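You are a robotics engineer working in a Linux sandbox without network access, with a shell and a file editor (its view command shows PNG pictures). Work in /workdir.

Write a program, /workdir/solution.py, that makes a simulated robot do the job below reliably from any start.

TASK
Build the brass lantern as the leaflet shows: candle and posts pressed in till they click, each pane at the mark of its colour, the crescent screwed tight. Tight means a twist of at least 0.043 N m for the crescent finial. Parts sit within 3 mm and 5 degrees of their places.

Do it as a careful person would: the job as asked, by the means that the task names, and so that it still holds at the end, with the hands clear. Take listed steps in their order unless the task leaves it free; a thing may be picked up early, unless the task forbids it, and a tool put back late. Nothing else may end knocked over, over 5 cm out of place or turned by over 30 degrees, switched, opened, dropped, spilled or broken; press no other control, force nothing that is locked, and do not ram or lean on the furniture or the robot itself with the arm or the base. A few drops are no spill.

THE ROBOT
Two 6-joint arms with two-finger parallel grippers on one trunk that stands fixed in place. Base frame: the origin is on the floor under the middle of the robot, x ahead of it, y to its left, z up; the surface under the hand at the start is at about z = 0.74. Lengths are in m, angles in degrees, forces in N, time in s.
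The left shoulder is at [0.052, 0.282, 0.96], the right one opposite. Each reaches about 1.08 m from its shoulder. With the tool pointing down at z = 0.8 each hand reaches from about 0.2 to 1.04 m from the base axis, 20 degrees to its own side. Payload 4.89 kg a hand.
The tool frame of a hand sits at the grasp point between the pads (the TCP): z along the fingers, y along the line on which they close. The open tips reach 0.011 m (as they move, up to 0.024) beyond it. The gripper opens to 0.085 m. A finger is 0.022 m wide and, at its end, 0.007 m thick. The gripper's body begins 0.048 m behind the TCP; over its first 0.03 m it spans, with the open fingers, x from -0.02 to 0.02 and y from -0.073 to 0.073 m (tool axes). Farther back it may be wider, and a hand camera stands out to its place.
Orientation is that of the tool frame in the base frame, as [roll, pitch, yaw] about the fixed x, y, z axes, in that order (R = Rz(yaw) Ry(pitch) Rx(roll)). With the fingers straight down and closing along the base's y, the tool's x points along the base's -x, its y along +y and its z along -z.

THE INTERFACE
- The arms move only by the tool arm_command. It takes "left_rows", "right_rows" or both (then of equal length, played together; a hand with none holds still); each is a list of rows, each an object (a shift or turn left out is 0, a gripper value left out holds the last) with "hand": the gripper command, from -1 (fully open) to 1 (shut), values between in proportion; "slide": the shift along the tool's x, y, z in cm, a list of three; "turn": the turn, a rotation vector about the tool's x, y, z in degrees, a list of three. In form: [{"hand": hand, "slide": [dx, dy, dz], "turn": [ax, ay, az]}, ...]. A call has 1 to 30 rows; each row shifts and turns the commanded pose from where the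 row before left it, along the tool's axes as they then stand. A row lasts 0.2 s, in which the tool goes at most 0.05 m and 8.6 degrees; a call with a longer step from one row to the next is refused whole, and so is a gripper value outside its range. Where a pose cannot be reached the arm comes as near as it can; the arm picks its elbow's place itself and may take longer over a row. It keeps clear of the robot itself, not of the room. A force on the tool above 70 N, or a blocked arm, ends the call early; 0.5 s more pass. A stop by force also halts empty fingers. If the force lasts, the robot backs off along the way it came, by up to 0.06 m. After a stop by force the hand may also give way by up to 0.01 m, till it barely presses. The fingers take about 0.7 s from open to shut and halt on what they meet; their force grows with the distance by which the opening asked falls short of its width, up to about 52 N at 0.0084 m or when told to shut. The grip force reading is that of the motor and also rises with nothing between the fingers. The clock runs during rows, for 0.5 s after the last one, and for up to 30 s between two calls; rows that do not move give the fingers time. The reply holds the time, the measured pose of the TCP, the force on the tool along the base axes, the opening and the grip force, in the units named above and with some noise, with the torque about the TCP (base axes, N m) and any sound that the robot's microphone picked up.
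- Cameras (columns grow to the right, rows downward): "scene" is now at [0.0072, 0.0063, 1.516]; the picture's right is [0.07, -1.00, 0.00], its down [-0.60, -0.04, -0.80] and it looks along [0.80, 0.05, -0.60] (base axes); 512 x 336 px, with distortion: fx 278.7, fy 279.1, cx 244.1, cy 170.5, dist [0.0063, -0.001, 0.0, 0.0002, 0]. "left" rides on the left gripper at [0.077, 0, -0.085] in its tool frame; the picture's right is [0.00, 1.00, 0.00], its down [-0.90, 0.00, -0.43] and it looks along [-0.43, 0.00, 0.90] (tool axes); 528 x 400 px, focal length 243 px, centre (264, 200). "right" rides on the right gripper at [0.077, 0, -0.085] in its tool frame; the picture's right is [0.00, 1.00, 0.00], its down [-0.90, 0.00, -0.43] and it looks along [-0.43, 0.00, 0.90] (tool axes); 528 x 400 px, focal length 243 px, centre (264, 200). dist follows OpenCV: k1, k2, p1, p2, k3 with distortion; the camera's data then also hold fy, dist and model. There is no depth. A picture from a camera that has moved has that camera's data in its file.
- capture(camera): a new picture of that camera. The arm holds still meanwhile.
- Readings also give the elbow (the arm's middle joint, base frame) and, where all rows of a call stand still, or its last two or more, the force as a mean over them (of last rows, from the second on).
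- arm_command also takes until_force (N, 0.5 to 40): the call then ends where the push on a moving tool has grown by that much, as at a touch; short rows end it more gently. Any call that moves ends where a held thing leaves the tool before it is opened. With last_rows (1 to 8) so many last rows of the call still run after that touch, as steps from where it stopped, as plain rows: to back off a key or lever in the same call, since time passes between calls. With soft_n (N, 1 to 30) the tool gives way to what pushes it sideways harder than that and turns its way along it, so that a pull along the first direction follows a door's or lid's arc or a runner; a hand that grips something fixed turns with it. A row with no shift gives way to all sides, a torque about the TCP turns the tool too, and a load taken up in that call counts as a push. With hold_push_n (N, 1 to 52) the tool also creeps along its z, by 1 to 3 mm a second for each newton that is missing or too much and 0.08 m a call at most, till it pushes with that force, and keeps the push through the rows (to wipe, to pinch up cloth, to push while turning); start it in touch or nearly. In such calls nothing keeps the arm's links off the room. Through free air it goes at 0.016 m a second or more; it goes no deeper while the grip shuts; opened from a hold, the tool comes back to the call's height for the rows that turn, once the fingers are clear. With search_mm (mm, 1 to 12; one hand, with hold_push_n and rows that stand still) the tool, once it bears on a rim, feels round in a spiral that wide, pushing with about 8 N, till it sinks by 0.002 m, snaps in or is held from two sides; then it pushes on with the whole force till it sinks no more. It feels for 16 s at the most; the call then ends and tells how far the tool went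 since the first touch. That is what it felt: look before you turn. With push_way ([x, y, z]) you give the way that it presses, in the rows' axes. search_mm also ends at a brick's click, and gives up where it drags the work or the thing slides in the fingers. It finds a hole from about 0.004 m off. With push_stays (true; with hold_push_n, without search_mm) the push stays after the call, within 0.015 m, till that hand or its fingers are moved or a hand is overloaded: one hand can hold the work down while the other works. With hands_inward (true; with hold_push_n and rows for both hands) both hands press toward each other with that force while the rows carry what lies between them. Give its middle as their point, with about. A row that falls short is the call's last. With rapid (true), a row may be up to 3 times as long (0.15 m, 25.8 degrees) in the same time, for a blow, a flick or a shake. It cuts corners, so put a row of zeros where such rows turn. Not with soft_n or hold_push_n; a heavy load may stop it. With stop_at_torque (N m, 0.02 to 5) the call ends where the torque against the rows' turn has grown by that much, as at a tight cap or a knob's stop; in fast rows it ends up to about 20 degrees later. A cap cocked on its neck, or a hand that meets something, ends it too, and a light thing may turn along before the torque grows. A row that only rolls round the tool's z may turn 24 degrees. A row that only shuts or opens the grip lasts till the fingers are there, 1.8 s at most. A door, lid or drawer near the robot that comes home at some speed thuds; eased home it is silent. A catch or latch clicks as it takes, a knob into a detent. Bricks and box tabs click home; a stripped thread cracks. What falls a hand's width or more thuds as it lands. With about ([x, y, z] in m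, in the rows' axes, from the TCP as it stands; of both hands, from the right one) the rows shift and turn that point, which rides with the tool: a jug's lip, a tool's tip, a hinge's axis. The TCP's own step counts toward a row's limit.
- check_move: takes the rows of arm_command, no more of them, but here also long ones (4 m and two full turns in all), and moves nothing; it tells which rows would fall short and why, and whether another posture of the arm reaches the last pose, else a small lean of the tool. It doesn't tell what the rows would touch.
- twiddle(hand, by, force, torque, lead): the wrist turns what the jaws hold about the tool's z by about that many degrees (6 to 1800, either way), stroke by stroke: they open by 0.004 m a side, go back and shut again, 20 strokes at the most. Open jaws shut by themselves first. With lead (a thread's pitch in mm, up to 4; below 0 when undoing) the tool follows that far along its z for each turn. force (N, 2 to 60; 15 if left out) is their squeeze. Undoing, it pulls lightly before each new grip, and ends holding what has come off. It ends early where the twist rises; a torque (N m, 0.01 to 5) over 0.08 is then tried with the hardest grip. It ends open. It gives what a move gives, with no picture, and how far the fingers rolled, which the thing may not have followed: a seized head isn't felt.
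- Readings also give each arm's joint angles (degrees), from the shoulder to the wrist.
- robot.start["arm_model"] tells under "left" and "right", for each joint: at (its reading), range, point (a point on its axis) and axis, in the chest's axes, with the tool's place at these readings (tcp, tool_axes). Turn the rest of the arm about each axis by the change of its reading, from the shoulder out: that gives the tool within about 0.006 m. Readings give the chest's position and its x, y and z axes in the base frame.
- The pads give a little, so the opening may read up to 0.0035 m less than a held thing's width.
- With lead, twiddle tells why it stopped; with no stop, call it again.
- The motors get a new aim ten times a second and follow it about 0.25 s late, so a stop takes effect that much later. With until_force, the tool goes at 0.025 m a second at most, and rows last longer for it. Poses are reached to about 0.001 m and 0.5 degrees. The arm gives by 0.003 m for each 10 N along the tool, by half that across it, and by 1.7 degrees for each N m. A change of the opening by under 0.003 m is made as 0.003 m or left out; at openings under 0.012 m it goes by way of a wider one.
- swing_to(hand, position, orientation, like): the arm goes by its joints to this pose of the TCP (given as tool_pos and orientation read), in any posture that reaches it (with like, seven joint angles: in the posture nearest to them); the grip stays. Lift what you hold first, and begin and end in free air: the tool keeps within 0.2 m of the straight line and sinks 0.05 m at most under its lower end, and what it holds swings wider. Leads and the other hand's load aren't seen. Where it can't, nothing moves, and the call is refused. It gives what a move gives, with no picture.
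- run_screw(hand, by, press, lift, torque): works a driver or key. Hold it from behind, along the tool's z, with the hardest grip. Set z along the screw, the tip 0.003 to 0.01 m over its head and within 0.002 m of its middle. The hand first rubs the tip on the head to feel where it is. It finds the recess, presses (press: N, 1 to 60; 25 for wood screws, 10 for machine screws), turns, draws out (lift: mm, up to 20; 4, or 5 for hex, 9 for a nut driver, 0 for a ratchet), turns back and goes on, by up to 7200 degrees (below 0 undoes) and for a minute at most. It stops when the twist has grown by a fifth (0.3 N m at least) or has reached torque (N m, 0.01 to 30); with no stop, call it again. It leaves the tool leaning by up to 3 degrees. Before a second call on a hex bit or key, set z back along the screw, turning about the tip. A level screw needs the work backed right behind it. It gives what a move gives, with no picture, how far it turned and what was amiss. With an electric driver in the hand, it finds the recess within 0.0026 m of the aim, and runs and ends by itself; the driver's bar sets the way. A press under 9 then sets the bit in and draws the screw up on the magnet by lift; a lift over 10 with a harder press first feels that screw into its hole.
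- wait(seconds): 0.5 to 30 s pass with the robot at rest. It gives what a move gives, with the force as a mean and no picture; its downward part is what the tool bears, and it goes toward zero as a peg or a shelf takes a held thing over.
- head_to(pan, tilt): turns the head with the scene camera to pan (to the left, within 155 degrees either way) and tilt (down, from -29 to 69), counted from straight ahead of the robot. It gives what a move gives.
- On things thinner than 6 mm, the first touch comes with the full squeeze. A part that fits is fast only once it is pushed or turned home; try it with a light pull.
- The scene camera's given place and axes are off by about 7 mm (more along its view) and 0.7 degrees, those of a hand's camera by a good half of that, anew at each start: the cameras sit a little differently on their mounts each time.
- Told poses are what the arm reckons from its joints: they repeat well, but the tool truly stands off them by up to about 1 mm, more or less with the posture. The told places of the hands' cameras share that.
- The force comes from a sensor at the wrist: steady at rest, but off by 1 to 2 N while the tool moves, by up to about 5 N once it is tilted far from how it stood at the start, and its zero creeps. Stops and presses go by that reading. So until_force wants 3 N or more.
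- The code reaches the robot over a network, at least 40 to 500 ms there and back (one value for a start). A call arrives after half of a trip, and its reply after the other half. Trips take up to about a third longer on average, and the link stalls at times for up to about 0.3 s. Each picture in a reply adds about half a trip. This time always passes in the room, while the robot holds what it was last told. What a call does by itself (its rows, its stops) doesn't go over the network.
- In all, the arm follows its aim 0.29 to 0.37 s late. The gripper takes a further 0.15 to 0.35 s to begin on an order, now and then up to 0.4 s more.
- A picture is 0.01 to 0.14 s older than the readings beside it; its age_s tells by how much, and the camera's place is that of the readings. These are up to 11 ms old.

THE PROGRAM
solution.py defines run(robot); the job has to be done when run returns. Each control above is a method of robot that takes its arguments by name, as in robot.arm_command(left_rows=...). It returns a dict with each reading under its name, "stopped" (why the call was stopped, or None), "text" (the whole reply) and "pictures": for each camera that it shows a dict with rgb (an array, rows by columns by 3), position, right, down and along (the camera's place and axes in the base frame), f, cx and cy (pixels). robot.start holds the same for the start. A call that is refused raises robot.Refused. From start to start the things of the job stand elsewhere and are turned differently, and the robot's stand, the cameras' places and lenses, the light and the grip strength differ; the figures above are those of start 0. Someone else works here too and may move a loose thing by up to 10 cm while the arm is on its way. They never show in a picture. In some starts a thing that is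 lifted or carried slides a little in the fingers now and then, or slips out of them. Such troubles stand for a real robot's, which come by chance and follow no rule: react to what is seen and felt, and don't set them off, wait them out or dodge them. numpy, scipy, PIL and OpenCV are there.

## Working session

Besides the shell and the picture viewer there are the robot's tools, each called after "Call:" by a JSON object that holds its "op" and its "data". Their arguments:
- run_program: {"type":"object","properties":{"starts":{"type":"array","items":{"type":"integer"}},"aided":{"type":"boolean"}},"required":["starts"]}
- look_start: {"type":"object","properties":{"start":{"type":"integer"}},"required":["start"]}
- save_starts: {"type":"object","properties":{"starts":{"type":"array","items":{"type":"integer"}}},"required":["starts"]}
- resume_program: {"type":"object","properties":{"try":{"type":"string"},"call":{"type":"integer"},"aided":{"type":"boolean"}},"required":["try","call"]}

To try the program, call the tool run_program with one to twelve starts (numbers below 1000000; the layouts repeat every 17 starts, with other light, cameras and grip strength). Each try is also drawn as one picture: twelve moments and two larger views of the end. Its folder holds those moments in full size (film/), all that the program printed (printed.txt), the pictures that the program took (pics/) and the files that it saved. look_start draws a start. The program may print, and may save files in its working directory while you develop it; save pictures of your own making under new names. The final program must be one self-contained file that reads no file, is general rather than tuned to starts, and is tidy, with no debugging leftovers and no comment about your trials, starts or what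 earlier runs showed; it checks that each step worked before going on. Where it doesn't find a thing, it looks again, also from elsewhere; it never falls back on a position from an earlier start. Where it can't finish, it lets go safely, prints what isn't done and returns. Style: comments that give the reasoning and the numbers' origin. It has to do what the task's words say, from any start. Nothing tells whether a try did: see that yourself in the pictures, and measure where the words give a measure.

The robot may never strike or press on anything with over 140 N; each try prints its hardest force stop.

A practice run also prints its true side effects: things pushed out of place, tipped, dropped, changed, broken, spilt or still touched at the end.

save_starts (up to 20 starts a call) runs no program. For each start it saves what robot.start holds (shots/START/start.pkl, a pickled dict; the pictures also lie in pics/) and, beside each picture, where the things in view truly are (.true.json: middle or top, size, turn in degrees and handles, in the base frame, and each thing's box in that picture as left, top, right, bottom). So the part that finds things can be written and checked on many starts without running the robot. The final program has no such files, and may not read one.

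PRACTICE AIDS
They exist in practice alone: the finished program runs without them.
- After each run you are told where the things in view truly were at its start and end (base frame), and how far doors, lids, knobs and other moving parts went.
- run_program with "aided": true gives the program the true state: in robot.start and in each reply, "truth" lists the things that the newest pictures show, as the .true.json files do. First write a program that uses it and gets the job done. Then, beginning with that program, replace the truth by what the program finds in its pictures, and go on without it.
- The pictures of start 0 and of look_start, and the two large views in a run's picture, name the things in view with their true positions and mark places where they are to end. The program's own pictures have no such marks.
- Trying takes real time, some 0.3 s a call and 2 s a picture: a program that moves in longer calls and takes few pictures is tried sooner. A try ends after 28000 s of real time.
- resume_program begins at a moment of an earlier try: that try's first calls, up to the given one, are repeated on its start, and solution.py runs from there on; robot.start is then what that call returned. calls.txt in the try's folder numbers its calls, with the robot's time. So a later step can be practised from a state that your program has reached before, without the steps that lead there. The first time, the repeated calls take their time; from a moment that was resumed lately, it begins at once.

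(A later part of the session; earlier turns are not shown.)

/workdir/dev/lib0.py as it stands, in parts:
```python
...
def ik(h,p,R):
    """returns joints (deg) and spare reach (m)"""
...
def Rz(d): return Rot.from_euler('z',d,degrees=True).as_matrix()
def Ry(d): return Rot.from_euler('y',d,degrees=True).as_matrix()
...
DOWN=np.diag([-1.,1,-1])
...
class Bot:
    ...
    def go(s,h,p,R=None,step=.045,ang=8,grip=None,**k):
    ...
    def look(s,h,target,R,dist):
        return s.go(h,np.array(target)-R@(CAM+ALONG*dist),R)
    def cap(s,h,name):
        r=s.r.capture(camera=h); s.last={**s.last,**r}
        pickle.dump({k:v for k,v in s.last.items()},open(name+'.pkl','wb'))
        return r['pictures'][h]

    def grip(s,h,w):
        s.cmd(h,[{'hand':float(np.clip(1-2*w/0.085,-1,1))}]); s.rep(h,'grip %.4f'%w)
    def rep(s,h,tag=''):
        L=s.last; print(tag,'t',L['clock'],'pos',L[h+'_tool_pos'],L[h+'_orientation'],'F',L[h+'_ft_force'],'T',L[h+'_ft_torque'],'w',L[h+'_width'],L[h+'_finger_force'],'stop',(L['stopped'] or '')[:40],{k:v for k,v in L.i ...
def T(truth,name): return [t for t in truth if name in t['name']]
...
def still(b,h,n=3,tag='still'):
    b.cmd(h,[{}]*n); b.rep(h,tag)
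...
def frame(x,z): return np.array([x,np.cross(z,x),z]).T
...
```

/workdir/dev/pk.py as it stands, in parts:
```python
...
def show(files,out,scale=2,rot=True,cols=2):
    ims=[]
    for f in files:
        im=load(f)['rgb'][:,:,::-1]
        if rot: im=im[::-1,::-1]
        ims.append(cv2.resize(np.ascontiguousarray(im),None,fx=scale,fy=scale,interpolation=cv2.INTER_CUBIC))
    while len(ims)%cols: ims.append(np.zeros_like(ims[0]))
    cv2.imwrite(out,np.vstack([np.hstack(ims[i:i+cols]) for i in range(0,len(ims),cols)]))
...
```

```bash
cd /workdir; cat dev/kin.py; cat dev/pk.py; cat dev/cal0.py; cat dev/rect.py
```

```text
import numpy as np
from scipy.spatial.transform import Rotation as Rot
def ik(h,p,R):
    """returns joints (deg) and spare reach (m)"""
    s=1 if h=='right' else -1
    W=p-0.2418*R[:,2]-np.array([0.06,-0.42*s,0.96])
    r=np.hypot(W[0],W[1]); az=np.arctan2(W[1],W[0])-s*np.arcsin(0.134/r)
    f=np.array([np.cos(az),np.sin(az),0]); n=np.array([-f[1],f[0],0])
    e=np.cross(R[:,2],n); e/=np.linalg.norm(e)
    V=W-0.1*e; a,b=V@f,V[2]; d=np.hypot(a,b)
    c=np.clip((d*d-.425**2-.392**2)/(2*.425*.392),-1,1); q3=np.arccos(c)
    q2=np.arctan2(a,b)-np.arctan2(.392*np.sin(q3),.425+.392*np.cos(q3))
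    q4=q2+q3+np.arctan2(e[2],e@f)
    q5=np.arccos(s*R[:,2]@n)
    q6=s*np.arctan2(e@R[:,1],-e@R[:,0])
    return np.degrees([s*az,q2,q3,q4,q5,q6]),.817-d
if __name__=='__main__':
    import pickle,glob
    for f in glob.glob('../runs/003_start0/*.pkl')[:0]+['../shots/%d/start.pkl'%i for i in range(17)]:
        d=pickle.load(open(f,'rb'))
        for h in ['left','right']:
            R=Rot.from_euler('xyz',d[h+'_orientation'],degrees=True).as_matrix(); p=np.array(d[h+'_tool_pos'])
            c=d['pictures'][h]
            print(h,p,(ik(h,p,R)[0]-np.delete(d[h+'_joint angles'],2)).round(1),c['f'],c['cx'],c['cy'],c.get('dist'),(R.T@(c['position']-p)).round(4),(R.T@c['along']).round(3),c['rgb'].shape)
        print('   ',d['pictures']['scene']['f'],d['pictures']['scene']['rgb'].shape,d['pictures']['scene']['dist'],d['head pan, tilt'],d['chest position'])
import pickle,sys,cv2,numpy as np
def load(f):
    r=pickle.load(open(f,'rb')); p=list(r['pictures'].values())[0]; return p
def show(files,out,scale=2,rot=True,cols=2):
    ims=[]
    for f in files:
        im=load(f)['rgb'][:,:,::-1]
        if rot: im=im[::-1,::-1]
        ims.append(cv2.resize(np.ascontiguousarray(im),None,fx=scale,fy=scale,interpolation=cv2.INTER_CUBIC))
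    while len(ims)%cols: ims.append(np.zeros_like(ims[0]))
    cv2.imwrite(out,np.vstack([np.hstack(ims[i:i+cols]) for i in range(0,len(ims),cols)]))
def crops(files,out,half=110,scale=3,cols=3,c=(264,200),hh=None):
    ims=[]; hh=hh or half
    for f in files:
        im=load(f)['rgb'][:,:,::-1][c[1]-hh:c[1]+hh,c[0]-half:c[0]+half][::-1,::-1]
        ims.append(cv2.resize(np.ascontiguousarray(im),None,fx=scale,fy=scale,interpolation=cv2.INTER_CUBIC))
    while len(ims)%cols: ims.append(np.zeros_like(ims[0]))
    cv2.imwrite(out,np.vstack([np.hstack(ims[i:i+cols]) for i in range(0,len(ims),cols)]))
import pickle,glob,numpy as np,cv2
from scipy.spatial.transform import Rotation as Rot
from scipy.optimize import least_squares
from scipy.ndimage import map_coordinates
def Rz(d): return Rot.from_euler('z',d,degrees=True).as_matrix()
def getview(f):
    d=pickle.load(open(f,'rb')); h=list(d['pictures'])[0]; c=d['pictures'][h]
    R=Rot.from_euler('xyz',d[h+'_orientation'],degrees=True).as_matrix(); p=np.array(d[h+'_tool_pos'])
    Rc=Rot.from_matrix(np.array([c['right'],c['down'],c['along']]).T).as_matrix()
    return dict(h=h,im=c['rgb'].astype(np.float32),Rt=R,pt=p,Rc=Rc,pc=np.array(c['position']),name=f)
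a=np.radians(25.5); M=np.array([[0,1,0],[-np.cos(a),0,-np.sin(a)],[-np.sin(a),0,np.cos(a)]]).T
def cam(v,he,mode):
    if mode=='cam': R,p=v['Rc'],v['pc']
    elif mode=='mix': R=v['Rc']; p=v['pt']+R@M.T@np.array([.077,0,-.085])
    else: R,p=v['Rt']@M,v['pt']+v['Rt']@np.array([.077,0,-.085])
    return R@Rot.from_rotvec(he[3:6]).as_matrix(),p+R@he[:3]
def proj(X,R,p,f=243.,c=(264,200)):
    Y=(X-p)@R; return Y[...,:2]/Y[...,2:]*f+c
def marks(v):
    im=v['im']; s=im.sum(2)+1e-3; r,g,b=[im[...,i]/s for i in range(3)]
    out=[]
    for k,m in enumerate([(r>.45)&(b>.8*g)&(s>120),(g>.47)&(r<.27)&(s>150),(b>.45)&(s>120)]):
        n,l,st,c=cv2.connectedComponentsWithStats(m.astype(np.uint8))
        out+=[(k,c[i],st[i,4]) for i in range(1,n) if st[i,4]>60]
    return out
def markedges(g):
    r0,r1,hw,z=g[:4]; P=[];N=[]
    for k in range(6):
        R=Rz(30+60*k)
        for t in np.linspace(-.8,.8,9):
            P+=[R@[r0,t*hw,z],R@[r1,t*hw,z]]; N+=[R@[-1,0,0],R@[1,0,0]]
        for t in [.3,.5,.7]:
            P+=[R@[r0+t*(r1-r0),hw,z],R@[r0+t*(r1-r0),-hw,z]]; N+=[R@[0,1,0],R@[0,-1,0]]
    return np.array(P),np.array(N)
def find(im,u,n,rng):
    t=np.arange(-rng-1,rng+1.01,.25); pts=u[:,None]+t[None,:,None]*n[:,None]
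    c=np.stack([map_coordinates(im[...,i],[pts[...,1],pts[...,0]],order=1) for i in range(3)],-1)
    c=c-c.mean(-1,keepdims=True)*.8
    g=np.linalg.norm(c[:,8:]-c[:,:-8],axis=-1); tt=t[4:-4]
    i=g.argmax(1); w=np.maximum(g-.6*g.max(1,keepdims=True),0)*(abs(tt[None]-tt[i][:,None])<1.6)
    return (w*tt).sum(1)/(w.sum(1)+1e-9),g.max(1)
if __name__=='__main__':
  V=[getview(f) for f in sorted(glob.glob('../runs/004_start15/base*.pkl'))]
  for mode in ['cam','mix','tcp']:
    x=np.r_[np.zeros(12),.752,-.037,85,.752,-.037,85,.057,.064,.016,.768,0,0,0,0]
    def setup(x,v):
        j=v['h']=='right'; R,p=cam(v,x[6*j:6*j+6],mode); b=x[12+3*j:15+3*j]
        return lambda P: proj(P@Rz(b[2]).T+[b[0],b[1],x[25]*j],R,p,243+x[22],(264+x[23],200+x[24]))
    obs=[marks(v) for v in V]
    def r1(x):
        out=[]
        for v,o in zip(V,obs):
            u=setup(x,v)(np.array([Rz(30+60*k)@[(x[18]+x[19])/2,0,x[21]] for k in range(6)]))
            for k,c,A in o:
                d=u-c; out.append(d[np.argmin((d**2).sum(1))])
        return np.r_[np.concatenate(out),(x[18:]-x0[18:])*[1,1,1e3,1e3,10,10,10,100],(x[19]-x[18]-.007)*1e4]
    x0=x.copy()
    x=least_squares(r1,x,loss='cauchy',f_scale=3,x_scale='jac').x
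    x=least_squares(r1,x,loss='cauchy',f_scale=1,x_scale='jac').x
    for rng in [3,2,2,1.5]:
        P,N=markedges(x[18:]); O=[]
        for v in V:
            pr=setup(x,v); u=pr(P); T=np.cross([0,0,1],N); t=pr(P+T*1e-4)-u; n=np.c_[t[:,1],-t[:,0]]; n/=np.linalg.norm(n,axis=1)[:,None]
            d,g=find(v['im'],u,n,rng); O.append((u+d[:,None]*n,n,g>25))
        def r2(x):
            P,N=markedges(x[18:])
            return np.concatenate([((setup(x,v)(P)-q)*n).sum(1)*ok for v,(q,n,ok) in zip(V,O)])
        s=least_squares(r2,x,loss='cauchy',f_scale=.3,x_scale='jac'); x=s.x
    print(mode,'cost',s.cost,'med',np.median(abs(s.fun)),'\n he L',(x[:3]*1e3).round(2),np.degrees(x[3:6]).round(2),'R',(x[6:9]*1e3).round(2),np.degrees(x[9:12]).round(2),'\n',x[12:].round(4))
    print(np.median(abs(s.fun.reshape(len(V),-1)),1).round(2))
    np.save(f'cal_{mode}.npy',x)
from cal0 import *
def rectify(v,he,O,ex,ey,xr,yr,res,grid=.005,mode='tcp'):
    R,p=cam(v,he,mode)
    xs=np.arange(xr[0],xr[1],res); ys=np.arange(yr[1],yr[0],-res)
    X=np.array(O)+xs[None,:,None]*np.array(ex)+ys[:,None,None]*np.array(ey)
    u=proj(X,R,p).astype(np.float32)
    im=cv2.remap(v['im'][...,::-1].astype(np.uint8),u[...,0],u[...,1],cv2.INTER_CUBIC)
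    ov=im.copy()
    for g in np.arange(np.ceil(xr[0]/grid),xr[1]/grid)*grid:
        i=int(round((g-xr[0])/res)); cv2.line(ov,(i,0),(i,im.shape[0]),(255,255,255) if abs(g)>1e-6 else (255,255,0),1)
        if round(g/grid)%2==0: cv2.putText(im,'%d'%round(g*1e3),(i-8,12),0,.4,(255,255,255));cv2.putText(ov,'%d'%round(g*1e3),(i-8,12),0,.4,(255,255,255))
    for g in np.arange(np.ceil(yr[0]/grid),yr[1]/grid)*grid:
        i=int(round((yr[1]-g)/res)); cv2.line(ov,(0,i),(im.shape[1],i),(255,255,255) if abs(g)>1e-6 else (255,255,0),1)
        if round(g/grid)%2==0: cv2.putText(im,'%d'%round(g*1e3),(0,i+4),0,.4,(255,255,255));cv2.putText(ov,'%d'%round(g*1e3),(0,i+4),0,.4,(255,255,255))
    return cv2.addWeighted(im,.7,ov,.3,0)
x=np.load('cal_tcp.npy'); HE={'left':x[:6],'right':x[6:12]}
if __name__=='__main__':
    d='../runs/004_start15/'
    B=Rz(85.5+30+60)
    v=getview(d+'base_right3.pkl')
    a=rectify(v,HE['right'],[.7525,-.0372,.7679],B[:,0],B[:,1],(-.005,.075),(-.045,.045),.0001)
    v=getview(d+'base_right2.pkl')
    b=rectify(v,HE['right'],np.array([.7525,-.0372,.74])+B[:,0]*0.0,B[:,1],[0,0,1],(-.005,.085),(-.03,.06),.0001)
    cv2.imwrite('../view/a.png',np.hstack([a,b]))
    ims=[]
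    c=np.array([.763,.35,.74]); 
    for f,c in [('post_left2',[.709,.254,.74]),('post_left2',[.736,.302,.74])]:
        v=getview(d+f+'.pkl'); R,p=cam(v,HE['left'],'tcp'); w=np.array(c)-p; w[2]=0; w/=np.linalg.norm(w)
        ims.append(rectify(v,HE['left'],c,np.cross(w,[0,0,1]),[0,0,1],(-.02,.02),(0,.135),.00015))
    v=getview(d+'pane_right2.pkl'); 
    ims.append(rectify(v,HE['right'],[.740,-.281,.74],Rz(-58)[:,0],[0,0,1],(-.03,.03),(0,.135),.00015))
    v=getview('../runs/004_start7/dome_right2.pkl')
    ims.append(rectify(v,np.zeros(6),[.734,-.165,.74],[0,-1,0],[0,0,1],(-.055,.055),(-.025,.11),.00015)[:900])
    cv2.imwrite('../view/b.png',np.hstack([i[:900] for i in ims]))
```

View /workdir/start0/pics/000_scene.png

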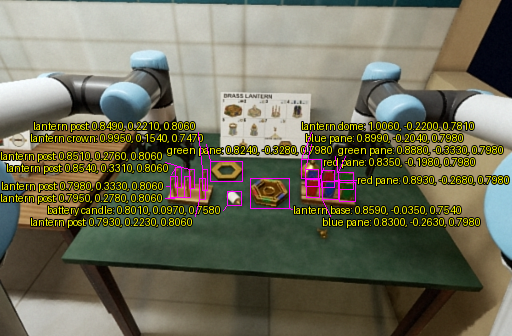

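```bash
cd /workdir; ls runs/009_start15 runs/009_start15/* | head -80; cat shots/0/pics/*scene.true.json | head -60; cd dev; python -c "
import pk
pk.show(['../runs/009_start15/'+n+'.pkl' for n in ['cres0','cres1','cres2','dome_side0']],'../view/a.png',scale=1.5)
"
```

```text
runs/009_start15/calls.txt
runs/009_start15/cres0.pkl
runs/009_start15/cres1.pkl
runs/009_start15/cres2.pkl
runs/009_start15/crown_on.pkl
runs/009_start15/dome_held.pkl
runs/009_start15/dome_over.pkl
runs/009_start15/dome_pre.pkl
runs/009_start15/dome_side.pkl
runs/009_start15/dome_side1.pkl
runs/009_start15/dome_under0.pkl
runs/009_start15/dome_under1.pkl
runs/009_start15/film.png
runs/009_start15/grip0.pkl
runs/009_start15/grip1.pkl
runs/009_start15/printed.txt
runs/009_start15/show1.pkl
runs/009_start15/solution.py

runs/009_start15:
calls.txt
cres0.pkl
cres1.pkl
cres2.pkl
crown_on.pkl
dome_held.pkl
dome_over.pkl
dome_pre.pkl
dome_side.pkl
dome_side1.pkl
dome_under0.pkl
dome_under1.pkl
film
film.png
grip0.pkl
grip1.pkl
pics
printed.txt
show1.pkl
solution.py

runs/009_start15/film:
00_362s.png
01_381s.png
02_381s.png
03_403s.png
04_403s.png
05_427s.png
06_427s.png
07_449s.png
08_449s.png
09_474s.png
10_474s.png
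11_481s.png

runs/009_start15/pics:
253_left.json
253_left.png
256_right.json
256_right.png
263_right.json
263_right.png
269_right.json
269_right.png
273_left.json
273_left.png
276_left.json
276_left.png
278_left.json
278_left.png
280_left.json
280_left.png
284_right.json
284_right.png
286_left.json
286_left.png
289_left.json
289_left.png
292_left.json
292_left.png
{"time_s": 0.0, "things": [{"name": "lantern base", "centre": [0.859, -0.035, 0.754], "size": [0.159, 0.138, 0.028], "yaw": -99.0, "tilt": 0, "foot_top_z": [0.74, 0.768], "box": [250, 178, 289, 208]}, {"name": "red pane", "centre": [0.835, -0.198, 0.798], "size": [0.041, 0.004, 0.1], "yaw": -95.0, "tilt": 0, "foot_top_z": [0.748, 0.847], "box": [306, 179, 319, 197]}, {"name": "green pane", "centre": [0.888, -0.333, 0.798], "size": [0.041, 0.004, 0.1], "yaw": -95.0, "tilt": 0, "foot_top_z": [0.748, 0.847], "box": [338, 172, 353, 189]}, {"name": "blue pane", "centre": [0.83, -0.263, 0.798], "size": [0.041, 0.004, 0.1], "yaw": -95.0, "tilt": 0, "foot_top_z": [0.748, 0.847], "box": [322, 181, 338, 199]}, {"name": "red pane", "centre": [0.893, -0.268, 0.798], "size": [0.041, 0.004, 0.1], "yaw": -95.0, "tilt": 0, "foot_top_z": [0.748, 0.847], "box": [321, 170, 334, 187]}, {"name": "green pane", "centre": [0.824, -0.328, 0.798], "size": [0.041, 0.004, 0.1], "yaw": -95.0, "tilt": 0, "foot_top_z": [0.748, 0.847], "box": [339, 182, 355, 201]}, {"name": "blue pane", "centre": [0.899, -0.204, 0.798], "size": [0.041, 0.004, 0.1], "yaw": -95.0, "tilt": 0, "foot_top_z": [0.748, 0.847], "box": [305, 169, 318, 186]}, {"name": "lantern crown", "centre": [0.995, 0.154, 0.747], "size": [0.143, 0.124, 0.014], "yaw": 96.0, "tilt": 0, "foot_top_z": [0.74, 0.754], "box": [210, 161, 242, 181]}, {"name": "lantern dome", "centre": [1.006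, -0.22, 0.781], "size": [0.099, 0.086, 0.083], "yaw": 52.0, "tilt": 0, "foot_top_z": [0.74, 0.823], "box": [301, 159, 321, 178]}, {"name": "battery candle", "centre": [0.801, 0.097, 0.758], "size": [0.036, 0.036, 0.063], "yaw": -140.0, "tilt": 90, "foot_top_z": [0.74, 0.776], "box": [227, 191, 241, 205]}, {"name": "lantern post", "centre": [0.798, 0.333, 0.806], "size": [0.013, 0.013, 0.113], "yaw": -93.0, "tilt": 0, "foot_top_z": [0.75, 0.863], "box": [170, 176, 177, 197]}, {"name": "lantern post", "centre": [0.795, 0.278, 0.806], "size": [0.013, 0.013, 0.113], "yaw": -93.0, "tilt": 0, "foot_top_z": [0.75, 0.863], "box": [184, 176, 190, 197]}, {"name": "lantern post", "centre": [0.793, 0.223, 0.806], "size": [0.013, 0.013, 0.113], "yaw": -93.0, "tilt": 0, "foot_top_z": [0.75, 0.863], "box": [199, 178, 205, 199]}, {"name": "lantern post", "centre": [0.854, 0.331, 0.806], "size": [0.013, 0.013, 0.113], "yaw": -93.0, "tilt": 0, "foot_top_z": [0.75, 0.863], "box": [175, 167, 181, 187]}, {"name": "lantern post", "centre": [0.851, 0.276, 0.806], "size": [0.013, 0.013, 0.113], "yaw": -93.0, "tilt": 0, "foot_top_z": [0.75, 0.863], "box": [189, 169, 194, 188]}, {"name": "lantern post", "centre": [0.849, 0.221, 0.806], "size": [0.013, 0.013, 0.113], "yaw": -93.0, "tilt": 0, "foot_top_z": [0.75, 0.863], "box": [202, 169, 207, 190]}]}Traceback (most recent call last):
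  File "<string>", line 3, in <module>
    pk.show(['../runs/009_start15/'+n+'.pkl' for n in ['cres0','cres1','cres2','dome_side0']],'../view/a.png',scale=1.5)
    ~~~~~~~^^^^^^^^^^^^^^^^^^^^^^^^^^^^^^^^^^^^^^^^^^^^^^^^^^^^^^^^^^^^^^^^^^^^^^^^^^^^^^^^^^^^^^^^^^^^^^^^^^^^^^^^^^^^^
  File "/workdir/dev/pk.py", line 7, in show
    im=load(f)['rgb'][:,:,::-1]
       ~~~~^^^
  File "/workdir/dev/pk.py", line 3, in load
    r=pickle.load(open(f,'rb')); p=list(r['pictures'].values())[0]; return p
                  ~~~~^^^^^^^^
FileNotFoundError: [Errno 2] No such file or directory: '../runs/009_start15/dome_side0.pkl'
```

```bash
cd /workdir/dev; python -c "
import pk
pk.show(['../runs/009_start15/'+n+'.pkl' for n in ['cres0','cres1','cres2','dome_side']],'../view/a.png',scale=1.5)
"; cat ../runs/009_start15/solution.py | tail -50; cat ../runs/009_start15/printed.txt | tail -30
```

```text
    def go(s,h,p,R=None,step=.045,ang=8,grip=None,**k):
        if R is None: R=s.aim[h][1]
        if ik(h,np.array(p),R)[1]<0.002 or abs(ik(h,np.array(p),R)[0][5])>172: print('UNREACHABLE',h,p,ik(h,np.array(p),R)); return None
        rows=s.rows(h,p,R,step,ang,grip)
        for i in range(0,len(rows),30): s.cmd(h,rows[i:i+30],**k)
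        q,Q=s.pose(h)
        if 'sound' in str(s.last['text']): print('SOUND',[l for l in s.last['text'].split('\n') if 'sound' in l])
        if s.last['stopped']: print('go',h,np.round(p,4),'err mm',np.round((q-p)*1e3,1),'deg',np.degrees(Rot.from_matrix(Q@R.T).as_rotvec()).round(2),s.last['stopped'],'t',s.last['clock'],list(s.last.get('pictures',{})))
        return s.last
    def look(s,h,target,R,dist):
        return s.go(h,np.array(target)-R@(CAM+ALONG*dist),R)
    def cap(s,h,name):
        r=s.r.capture(camera=h); s.last={**s.last,**r}
        pickle.dump({k:v for k,v in s.last.items()},open(name+'.pkl','wb'))
        return r['pictures'][h]

    def grip(s,h,w):
        s.cmd(h,[{'hand':float(np.clip(1-2*w/0.085,-1,1))}]); s.rep(h,'grip %.4f'%w)
    def rep(s,h,tag=''):
        L=s.last; print(tag,'t',L['clock'],'pos',L[h+'_tool_pos'],L[h+'_orientation'],'F',L[h+'_ft_force'],'T',L[h+'_ft_torque'],'w',L[h+'_width'],L[h+'_finger_force'],'stop',(L['stopped'] or '')[:40],{k:v for k,v in L.items() if not k.startswith(('stopped','left_','right_','chest','head','right joints','left joints')) and k not in('stops so far','text','truth','pictures','clock','stopped','taken')})
def T(truth,name): return [t for t in truth if name in t['name']]
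def touch(b,h,dist,f=4,step=0.002,d=(0,0,-1),**k):
    p,R=b.aim[h]; b.cmd(h,b.rows(h,p+np.array(d)*dist,R,step=step),until_force=f,**k); b.rep(h,'touch')
def still(b,h,n=3,tag='still'):
    b.cmd(h,[{}]*n); b.rep(h,tag)
def show(b,h,name):
    b.n+=1; b.cap(h,'show%d'%b.n); print('  truth',[(t['centre'],t['yaw'],t['tilt']) for t in T(b.last['truth'],name)])
Z=np.array([0,0,1.])
def frame(x,z): return np.array([x,np.cross(z,x),z]).T
def wrap(a,p=360): return (a+p/2)%p-p/2
def extra(b): return [l for l in b.last['text'].split('\n') if not l.startswith(('left','right','chest','head','clock'))]
def run(robot):
    b=Bot(robot); h='left'
    base=np.array([0.7528,-0.0375,0.74]); by=85.5
    b.grip(h,0.042); p,R=b.aim[h]; b.go(h,p+[0,0,.06]); b.cap('right','crown_on'); b.go(h,[0.65,0.25,1.0],Rz(-60)@DOWN); b.grip(h,0.085)
    h='right'
    b.go(h,[0.7,-0.25,0.98],DOWN); c=np.array([0.938,-0.264,0.74]); b.grip(h,0.045)
    b.go(h,[0.88,-0.264,0.9]); b.cap(h,'dome_pre'); b.go(h,c+[0,0,.13]); b.go(h,c+[0,0,.081],until_force=5); b.grip(h,0); b.go(h,c+[0,0,.13]); still(b,h); b.cap(h,'dome_held')
    b.go(h,[0.8,-0.27,0.95]); b.go(h,[0.62,-0.1,1.0],Rz(90)@Ry(-40)@DOWN)
    b.go('left',[0.60,0.08,0.98],Rz(-90)@Ry(-75)@DOWN); b.cap('left','dome_under0')
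    b.go(h,[0.60,-0.1,1.05],DOWN); b.cap('left','dome_under1'); b.go('left',[0.60,0.08,1.1],Rz(-90)@Ry(-64)@DOWN); b.cap('left','grip0')
    b.go(h,[0.60,-0.1,1.05],Rz(90)@DOWN); b.cap('left','grip1')
    b.go('left',[0.62,0.25,1.0],Rz(-70)@Ry(-45)@DOWN)
    R=Rz(wrap(by+99,60))@DOWN
    b.go(h,base+[0,0,.24],R); b.go(h,base+[0,0,.225],R); b.cap(h,'dome_over')
    b.look('left',base+[0,0,.14],Rz(-70)@Ry(-45)@DOWN,.24); b.cap('left','dome_side')
    touch(b,h,0.04); touch(b,h,0.02,8); b.cap('left','dome_side1'); b.grip(h,0.045); b.go(h,base+[0,0,.26]); show(b,'left','dome')
    b.go(h,[0.8,-0.2,0.98]); 
    for i,(yaw,tilt) in enumerate([(0,10),(60,15),(30,25)]):
        if b.look(h,[0.949,-0.106,0.748],Rz(yaw)@Ry(-tilt)@DOWN,.24): b.cap(h,'cres%d'%i)
grip 0.0420 t 417.1 pos [0.8034, -0.0313, 0.8756] [-179.9, 25.0, 85.8] F [-0.2, -0.1, -0.2] T [-0.02, -0.11, 0.04] w 0.042 0.1 stop  {}
grip 0.0850 t 423.9 pos [0.6505, 0.2507, 0.9993] [-180.0, 0.1, 119.6] F [0.5, -0.2, -0.5] T [0.02, 0.03, 0.0] w 0.0853 0.0 stop  {}
grip 0.0450 t 428.1 pos [0.7007, -0.2496, 0.9803] [179.9, 0.0, 179.8] F [0.7, 0.0, -0.2] T [0.0, 0.12, 0.0] w 0.0452 0.0 stop  {}
grip 0.0000 t 435.6 pos [0.9383, -0.2645, 0.8212] [179.9, 0.0, 179.8] F [0.0, 0.8, 0.7] T [-0.08, 0.05, 0.0] w 0.0208 38.9 stop  {}
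still t 438.0 pos [0.9386, -0.2645, 0.8702] [179.9, 0.0, 179.8] F [0.3, -0.1, -2.2] T [0.02, 0.05, 0.0] w 0.0208 38.6 stop  {}
touch t 467.2 pos [0.7537, -0.0371, 0.9353] [-180.0, 0.1, -175.4] F [0.3, 0.1, 2.2] T [-0.01, 0.19, 0.0] w 0.0208 38.5 stop stopped in row 18 (right hand): the forc {}
touch t 468.7 pos [0.7537, -0.0371, 0.9354] [-180.0, 0.2, -175.4] F [0.2, -0.1, 0.8] T [-0.02, 0.0, 0.0] w 0.0208 38.5 stop stopped in row 5 (right hand): the force {}
grip 0.0450 t 470.2 pos [0.7536, -0.0371, 0.9354] [-180.0, 0.2, -175.4] F [0.8, 0.1, 0.6] T [-0.02, 0.12, 0.0] w 0.0448 0.2 stop  {}
  truth [([0.754, -0.037, 0.896], -94.0, 0)]
```

View /workdir/view/a.png

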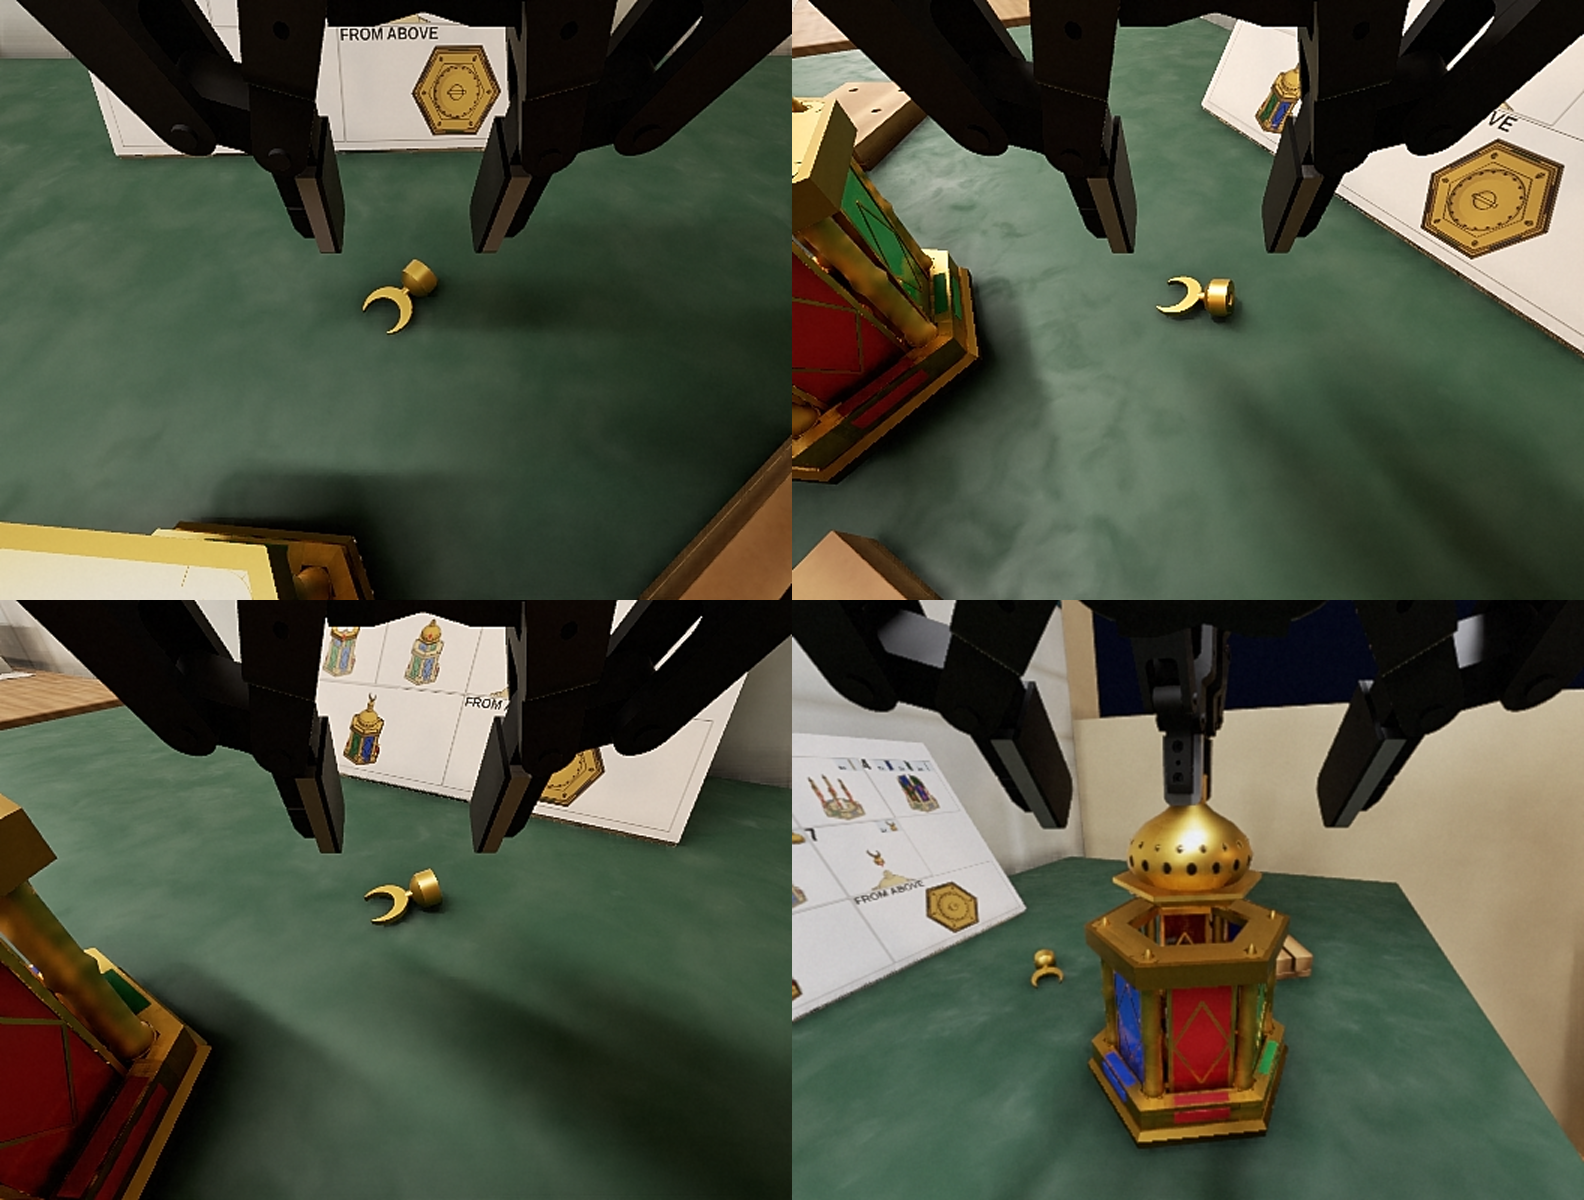

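```bash
cd /workdir; cat dev/lib0.py > solution.py; cat >> solution.py <<'EOF'
def run(robot):
    b=Bot(robot); h='right'
    ay=134; ah=Rz(ay)[:,0]; a=ah*np.cos(np.radians(14))-Z*np.sin(np.radians(14)); n=ah*np.sin(np.radians(14))+Z*np.cos(np.radians(14))
    O=np.array([0.949,-0.106,0.7475])-a*0.02375   # middle of the nut's lower face
    F=frame(np.cross(n,a),a)  # x=l, y=n, z=a
    RA=frame(-ah,-Z); pA=O+a*0.003; pA[2]=0.74+0.0236+0.003
    b.go(h,[0.9,-0.15,0.95]); b.go(h,pA+[0,0,.10],RA); b.cap(h,'fin_pre')
    b.go(h,pA+[0,0,.03]); b.go(h,pA,until_force=5); b.grip(h,0.015); b.cap(h,'fin_grip')
    b.go(h,pA+[0,0,.2]); still(b,h); b.cap(h,'fin_held')
    relR=RA.T@F; relp=RA.T@(O-pA)
    s=np.sqrt(.5); a2=np.array([0,s,s]); n2=np.array([0,-s,s]); F2=frame(np.cross(n2,a2),a2); O2=np.array([0.56,0,0.98])
    RA2=F2@relR.T; pA2=O2-RA2@relp
    b.go(h,[0.8,-0.25,1.03]); b.go(h,[0.6,-0.2,1.03]); b.go(h,pA2,RA2); b.rep(h,'A there'); print(ik(h,pA2,RA2)); b.cap(h,'ho_A')
    h='left'; RB=frame(np.array([-1.,0,0]),-a2); pB=O2+a2*(0.021+0.0244); print(ik(h,pB,RB))
    b.grip(h,0.03); b.go(h,pB+a2*0.1,RB); b.cap('left','ho_B0'); b.go(h,pB+a2*0.035,RB); b.rep(h,'B pre'); b.cap('left','ho_B1'); b.cap('right','ho_A1')
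    b.go(h,pB,until_force=4); b.rep(h,'B in'); b.rep('right'); b.cap('left','ho_B2'); b.cap('right','ho_A2')
    b.grip(h,0); b.rep('right'); b.grip('right',0.045); b.cap('right','ho_A3')
    b.go('right',pA2-RA2[:,2]*0.08); b.cap('right','ho_A4'); b.cap('left','ho_B4')
    b.go('right',[0.62,-0.25,1.05],Rz(70)@Ry(-60)@DOWN); b.grip('right',0.085)
    c=np.array([0.7537,-0.0371,0.9375])
    b.go(h,[0.65,0,1.05],DOWN); b.go(h,c+[0,0,.0454+.015]); b.rep(h,'hover'); b.cap(h,'st_top')
    for i,(y,t) in enumerate([(90,55),(40,55)]):
        b.look('right',c+[0,0,.01],Rz(y)@Ry(-t)@DOWN,.2); b.cap('right','st_side%d'%i)
EOF
```

```text
(no output)
```

Call:
{"op": "resume_program", "data": {"try": "009_start15", "call": 254, "aided": true}}

```text
start 15: the program ran to its end; ended at 521 s after 37 calls; force stops 0; side effects: none; picture: runs/010_start15/film.png
truly, at the start (base frame, m): lantern base middle [0.752, -0.037, 0.754], turned 85.0 degrees; red pane middle [0.706, -0.225, 0.798], turned -58.0 degrees; green pane middle [0.828, -0.302, 0.798], turned -58.0 degrees; blue pane middle [0.74, -0.281, 0.798], turned -58.0 degrees; red pane middle [0.794, -0.247, 0.798], turned -58.0 degrees; green pane middle [0.774, -0.336, 0.798], turned -58.0 degrees; blue pane middle [0.76, -0.192, 0.798], turned -58.0 degrees; lantern crown middle [0.956, 0.071, 0.747], turned 174.0 degrees; lantern dome middle [0.938, -0.264, 0.781], turned -99.0 degrees; battery candle middle [0.716, 0.123, 0.758], turned 101.0 degrees; lantern post middle [0.763, 0.35, 0.806], turned -120.0 degrees; lantern post middle [0.736, 0.302, 0.806], turned -120.0 degrees; lantern post middle [0.709, 0.254, 0.806], turned -120.0 degrees; lantern post middle [0.812, 0.322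, 0.806], turned -120.0 degrees; lantern post middle [0.785, 0.274, 0.806], turned -120.0 degrees; lantern post middle [0.757, 0.226, 0.806], turned -120.0 degrees
truly, at the end (base frame, m): lantern base middle [0.753, -0.038, 0.754], turned 85.0 degrees; red pane middle [0.73, 0.007, 0.802], turned 25.0 degrees; green pane middle [0.703, -0.033, 0.802], turned 86.0 degrees; blue pane middle [0.723, -0.08, 0.802], turned -35.0 degrees; lantern crown middle [0.754, -0.038, 0.855], turned 85.0 degrees; lantern dome middle [0.754, -0.037, 0.896], turned -94.0 degrees; battery candle middle [0.753, -0.038, 0.784], turned -83.0 degrees; lantern post middle [0.757, 0.02, 0.811], turned -120.0 degrees; lantern post middle [0.705, -0.005, 0.811], turned -120.0 degrees; lantern post middle [0.7, -0.062, 0.811], turned -120.0 degrees; lantern post middle [0.748, -0.095, 0.811], turned -120.0 degrees; lantern post middle [0.8, -0.071, 0.811], turned -109.0 degrees; crescent finial middle [0.731, 0.068, 0.748], turned 142.0 degrees; grooved block middle [0.766, -0.264, 0.753], turned -58.0 degrees; drilled block middle [0.76, 0.288, 0.752], turned -120.0 degrees
UNREACHABLE right [ 0.962986   -0.12048293  0.8666    ] (array([  10.25343457,   80.0030483 ,    0.        ,   80.0030483 ,
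         90.        , -123.74656543]), np.float64(-0.037859476575226925))
go right [ 0.963  -0.1205  0.7666] err mm [0.4 0.2 6.1] deg [0.08 0.04 0.04] stopped in row 1 (right hand): the force on the tool changed by as much as was asked; the commanded pose now lies on the row's line, as far along as the tool got t 486.3 []
grip 0.0150 t 487.8 pos [0.9639, -0.1202, 0.7767] [180.0, 25.1, -150.4] F [0.8, -0.2, 5.4] T [0.0, 0.14, 0.0] w 0.0164 4.2 stop  {}
still t 491.0 pos [0.9633, -0.1201, 0.966] [-180.0, 24.9, -150.4] F [0.7, 0.0, -0.7] T [-0.02, 0.12, 0.01] w 0.0164 4.1 stop  {}
A there t 497.2 pos [0.5594, -0.011, 0.9891] [-179.6, 59.2, -89.6] F [2.0, 0.8, -1.4] T [0.05, 0.23, 0.22] w 0.0164 3.5 stop  {}
(array([  7.69645314,  19.23634094, 114.11913643, 145.92065083,
        31.84858971, -75.29744381]), np.float64(0.3718801151537509))
(array([  9.2203849 ,  13.11720535, 108.69733218, 130.91779628,
        45.7355987 ,  12.92930847]), np.float64(0.34005613831133374))
grip 0.0300 t 499.7 pos [0.7142, 0.0678, 0.954] [180.0, 45.1, 109.9] F [-0.3, -0.2, -0.1] T [0.0, -0.12, 0.1] w 0.03 0.1 stop  {}
B pre t 503.7 pos [0.5596, 0.0562, 1.0365] [-134.9, 0.0, -179.9] F [-0.9, 0.5, -0.4] T [-0.1, -0.18, 0.11] w 0.03 0.1 stop  {}
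B in t 506.0 pos [0.5595, 0.0312, 1.0113] [-134.9, 0.0, -179.9] F [-0.7, 0.0, -0.7] T [-0.09, -0.18, 0.08] w 0.03 0.0 stop  {}
 t 506.0 pos [0.5596, -0.0113, 0.989] [-179.6, 59.2, -89.7] F [2.2, 1.2, -0.4] T [-0.1, 0.26, 0.25] w 0.0159 3.9 stop  {}
grip 0.0000 t 507.8 pos [0.5596, 0.0313, 1.0114] [-134.9, 0.0, -179.9] F [-0.7, 0.1, -0.8] T [-0.09, -0.17, 0.09] w 0.0 29.7 stop  {}
 t 507.8 pos [0.5596, -0.0113, 0.989] [-179.6, 59.2, -89.7] F [2.3, 1.6, -0.9] T [-0.08, 0.26, 0.25] w 0.0159 3.3 stop  {}
grip 0.0450 t 509.1 pos [0.5596, -0.0113, 0.989] [-179.6, 59.2, -89.8] F [2.2, 1.4, -0.7] T [-0.03, 0.26, 0.24] w 0.0448 0.0 stop  {'heard': 'thud'}
grip 0.0850 t 513.9 pos [0.62, -0.2515, 1.0499] [179.6, 59.8, -110.0] F [2.3, 1.6, -0.4] T [-0.1, 0.26, 0.19] w 0.0848 0.1 stop  {}
hover t 517.1 pos [0.7534, -0.0379, 0.9975] [180.0, -0.1, -180.0] F [-0.1, -0.4, 0.1] T [0.03, -0.03, -0.01] w 0.0 29.1 stop  {}
```

```bash
cd /workdir/dev; python -c "
import pk
pk.show(['../runs/010_start15/'+n+'.pkl' for n in ['fin_pre','fin_grip','fin_held','ho_B0','ho_B2','ho_A2']],'../view/a.png',scale=1,cols=3)
"
```

```text
(no output)
```

View /workdir/view/a.png

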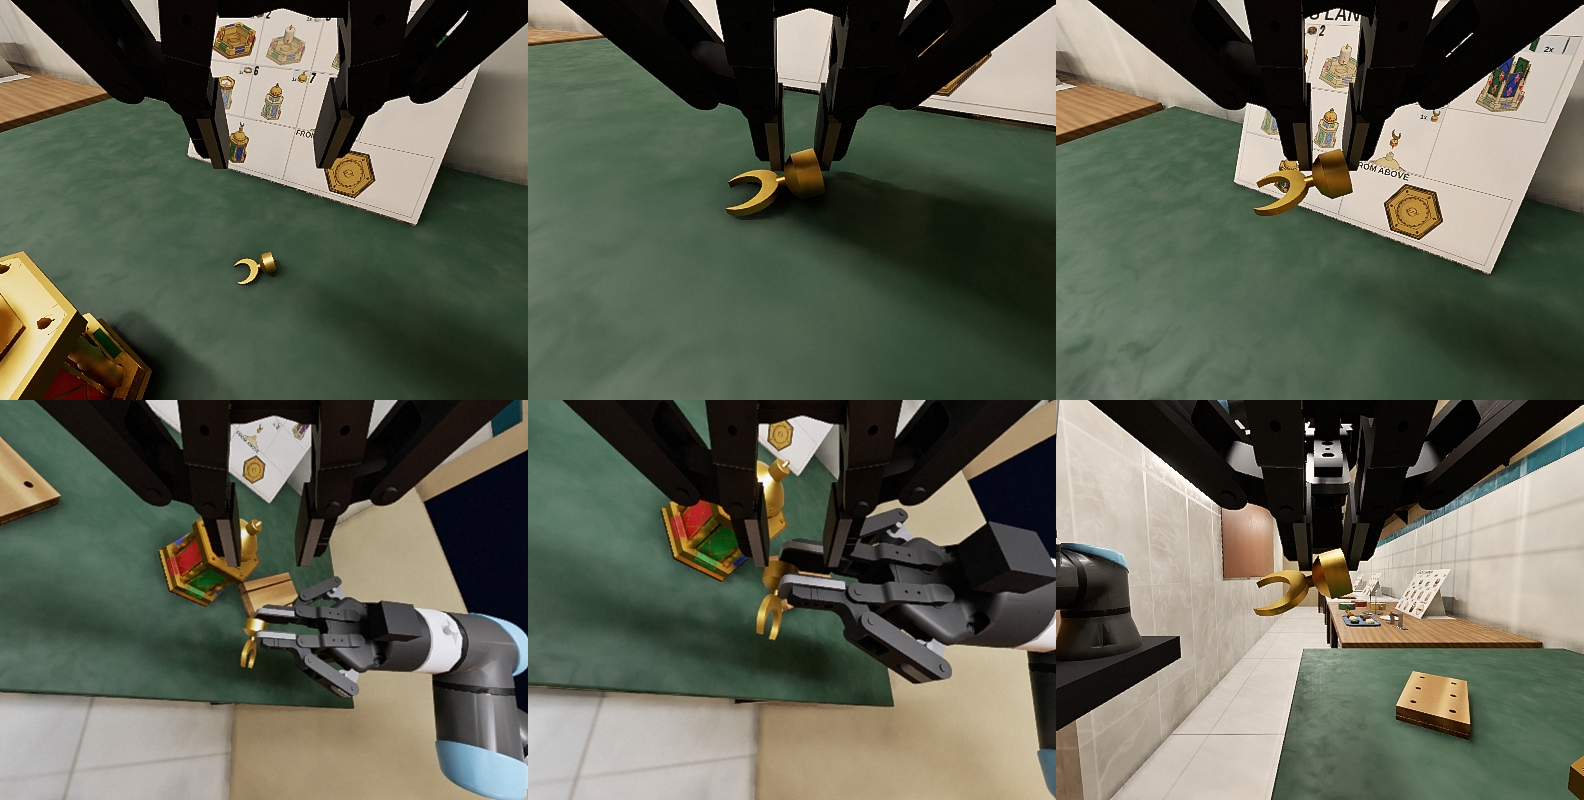

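```bash
cd /workdir; cat dev/lib0.py | sed "s/print('UNREACHABLE',h,p,ik(h,np.array(p),R)); return None/raise RuntimeError(('UNREACHABLE',h,p,ik(h,np.array(p),R)))/" > dev/lib1.py; cat dev/lib1.py > solution.py; cat >> solution.py <<'EOF'
def run(robot):
    b=Bot(robot); h='right'
    ay=134; ah=Rz(ay)[:,0]; a=ah*np.cos(np.radians(14))-Z*np.sin(np.radians(14)); n=ah*np.sin(np.radians(14))+Z*np.cos(np.radians(14))
    O=np.array([0.949,-0.106,0.7475])-a*0.02375   # middle of the nut's lower face
    F=frame(np.cross(n,a),a)  # x=l, y=n, z=a
    t=np.radians(28); zA=-(Z*np.cos(t)+ah*np.sin(t)); RA=frame(-(ah*np.cos(t)-Z*np.sin(t)),zA)
    tip=O+a*0.002; tip[2]=0.74+0.002+0.011*np.sin(t); pA=tip-zA*0.0238
    b.go(h,[0.85,-0.15,0.95]); b.go(h,[0.85,-0.15,0.95],RA); b.go(h,pA+[-0.03,0,.07],RA); b.cap(h,'fin_pre')
    b.go(h,pA+[0,0,.03]); b.go(h,pA,until_force=5); b.grip(h,0.018); b.cap(h,'fin_grip')
    b.go(h,pA+[0,0,.04]); b.go(h,pA+[-0.05,-0.1,.15]); still(b,h); b.cap(h,'fin_held')
    relR=RA.T@F; relp=RA.T@(O-pA)
    s=np.sqrt(.5); a2=np.array([0,s,s]); n2=np.array([0,-s,s]); F2=frame(np.cross(n2,a2),a2); O2=np.array([0.56,0,0.98])
    RA2=F2@relR.T; pA2=O2-RA2@relp
    b.go(h,[0.8,-0.25,1.03]); b.go(h,[0.6,-0.2,1.03]); b.go(h,pA2,RA2); b.rep(h,'A there'); print(ik(h,pA2,RA2)); b.cap(h,'ho_A')
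    h='left'; RB=frame(np.array([-1.,0,0]),-a2); pB=O2+a2*(0.021+0.0244); print(ik(h,pB,RB))
    b.grip(h,0.03); b.go(h,pB+a2*0.1,RB); b.cap('left','ho_B0'); b.go(h,pB+a2*0.035,RB); b.rep(h,'B pre'); b.cap('left','ho_B1'); b.cap('right','ho_A1')
    b.go(h,pB,until_force=4); b.rep(h,'B in'); b.rep('right'); b.cap('left','ho_B2'); b.cap('right','ho_A2')
    b.grip(h,0); b.rep('right'); b.grip('right',0.045); b.cap('right','ho_A3')
    b.go('right',pA2-RA2[:,2]*0.08); b.cap('right','ho_A4'); b.cap('left','ho_B4')
    b.go('right',[0.62,-0.25,1.05],Rz(70)@Ry(-60)@DOWN); b.grip('right',0.085)
    c=np.array([0.7537,-0.0371,0.9375])
    b.go(h,[0.65,0,1.05],DOWN); b.go(h,c+[0,0,.0454+.015]); b.rep(h,'hover'); b.cap(h,'st_top')
    for i,(y,t) in enumerate([(90,55),(40,55)]):
        b.look('right',c+[0,0,.01],Rz(y)@Ry(-t)@DOWN,.2); b.cap('right','st_side%d'%i)
EOF
```

```text
(no output)
```

Call:
{"op": "resume_program", "data": {"try": "009_start15", "call": 254, "aided": true}}

```text
start 15: the program ran to its end; ended at 530 s after 40 calls; force stops 0; side effects: ln finial is still touched; picture: runs/011_start15/film.png
truly, at the start (base frame, m): lantern base middle [0.752, -0.037, 0.754], turned 85.0 degrees; red pane middle [0.706, -0.225, 0.798], turned -58.0 degrees; green pane middle [0.828, -0.302, 0.798], turned -58.0 degrees; blue pane middle [0.74, -0.281, 0.798], turned -58.0 degrees; red pane middle [0.794, -0.247, 0.798], turned -58.0 degrees; green pane middle [0.774, -0.336, 0.798], turned -58.0 degrees; blue pane middle [0.76, -0.192, 0.798], turned -58.0 degrees; lantern crown middle [0.956, 0.071, 0.747], turned 174.0 degrees; lantern dome middle [0.938, -0.264, 0.781], turned -99.0 degrees; battery candle middle [0.716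, 0.123, 0.758], turned 101.0 degrees; lantern post middle [0.763, 0.35, 0.806], turned -120.0 degrees; lantern post middle [0.736, 0.302, 0.806], turned -120.0 degrees; lantern post middle [0.709, 0.254, 0.806], turned -120.0 degrees; lantern post middle [0.812, 0.322, 0.806], turned -120.0 degrees; lantern post middle [0.785, 0.274, 0.806], turned -120.0 degrees; lantern post middle [0.757, 0.226, 0.806], turned -120.0 degrees
truly, at the end (base frame, m): lantern base middle [0.753, -0.037, 0.754], turned 85.0 degrees; red pane middle [0.73, 0.007, 0.802], turned 25.0 degrees; green pane middle [0.703, -0.033, 0.802], turned 86.0 degrees; blue pane middle [0.723, -0.08, 0.802], turned -35.0 degrees; lantern crown middle [0.753, -0.037, 0.855], turned 85.0 degrees; lantern dome middle [0.753, -0.036, 0.896], turned -94.0 degrees; battery candle middle [0.753, -0.038, 0.784], turned -83.0 degrees; lantern post middle [0.705, -0.005, 0.811], turned -120.0 degrees; lantern post middle [0.7, -0.062, 0.811], turned -120.0 degrees; lantern post middle [0.748, -0.095, 0.811], turned -120.0 degrees; lantern post middle [0.8, -0.07, 0.811], turned -109.0 degrees; crescent finial middle [0.753, -0.038, 0.977], turned 180.0 degrees; grooved block middle [0.766, -0.264, 0.753], turned -58.0 degrees; drilled block middle [0.76, 0.288, 0.752], turned -120.0 degrees
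grip 0.0180 t 493.3 pos [0.9579, -0.1137, 0.7729] [-179.2, -28.0, -46.3] F [0.7, 0.2, 0.5] T [0.01, 0.1, -0.02] w 0.0228 22.6 stop  {'the right forearm leant on something, up to 23 N': ''}
still t 497.3 pos [0.9067, -0.2137, 0.917] [179.9, -27.9, -45.6] F [0.5, -0.3, -0.3] T [0.05, 0.06, 0.0] w 0.0228 22.8 stop  {}
A there t 503.4 pos [0.5601, -0.0087, 0.9979] [179.8, 31.1, -89.7] F [1.2, 0.5, -0.3] T [-0.08, 0.2, 0.08] w 0.0228 22.6 stop  {}
(array([ 16.65218702,  15.71707931, 101.59819136, 127.08485181,
        60.43317147, -70.76377682]), np.float64(0.2999892264828793))
(array([  9.2203849 ,  13.11720535, 108.69733218, 130.91779628,
        45.7355987 ,  12.92930847]), np.float64(0.34005613831133374))
grip 0.0300 t 506.1 pos [0.7144, 0.0678, 0.9538] [180.0, 45.1, 109.9] F [-0.3, 0.1, -0.4] T [-0.04, -0.15, 0.06] w 0.03 0.1 stop  {}
B pre t 510.0 pos [0.56, 0.0559, 1.0367] [-134.9, -0.1, -179.8] F [-0.5, 0.5, -0.7] T [-0.15, -0.13, 0.1] w 0.03 0.1 stop  {}
B in t 512.4 pos [0.5598, 0.0309, 1.0116] [-134.9, 0.0, -179.8] F [-0.4, 0.3, -0.7] T [-0.13, -0.11, 0.1] w 0.03 0.0 stop  {}
 t 512.4 pos [0.5599, -0.0088, 0.9982] [179.9, 31.1, -89.6] F [1.6, 0.9, -0.5] T [-0.12, 0.26, 0.11] w 0.0228 22.6 stop  {}
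grip 0.0000 t 514.1 pos [0.5599, 0.0315, 1.0113] [-135.2, -0.1, -179.7] F [-0.3, 2.8, -1.3] T [-0.02, -0.12, 0.14] w 0.004 34.9 stop  {}
 t 514.1 pos [0.5598, -0.0097, 0.999] [-180.0, 31.0, -89.6] F [0.8, -1.9, 1.5] T [-0.11, 0.16, 0.06] w 0.0228 22.9 stop  {}
grip 0.0450 t 515.7 pos [0.5599, -0.0089, 0.9984] [-180.0, 31.0, -89.6] F [1.1, 1.2, -0.2] T [-0.14, 0.2, 0.07] w 0.0452 0.0 stop  {}
grip 0.0850 t 520.4 pos [0.6211, -0.253, 1.0486] [179.8, 60.2, -109.8] F [1.5, 1.3, -0.7] T [-0.02, 0.19, 0.11] w 0.0853 0.1 stop  {}
hover t 523.7 pos [0.7542, -0.0377, 0.9975] [179.9, 0.0, -179.9] F [0.8, -0.5, -0.3] T [0.04, 0.1, 0.01] w 0.004 35.0 stop  {}
```

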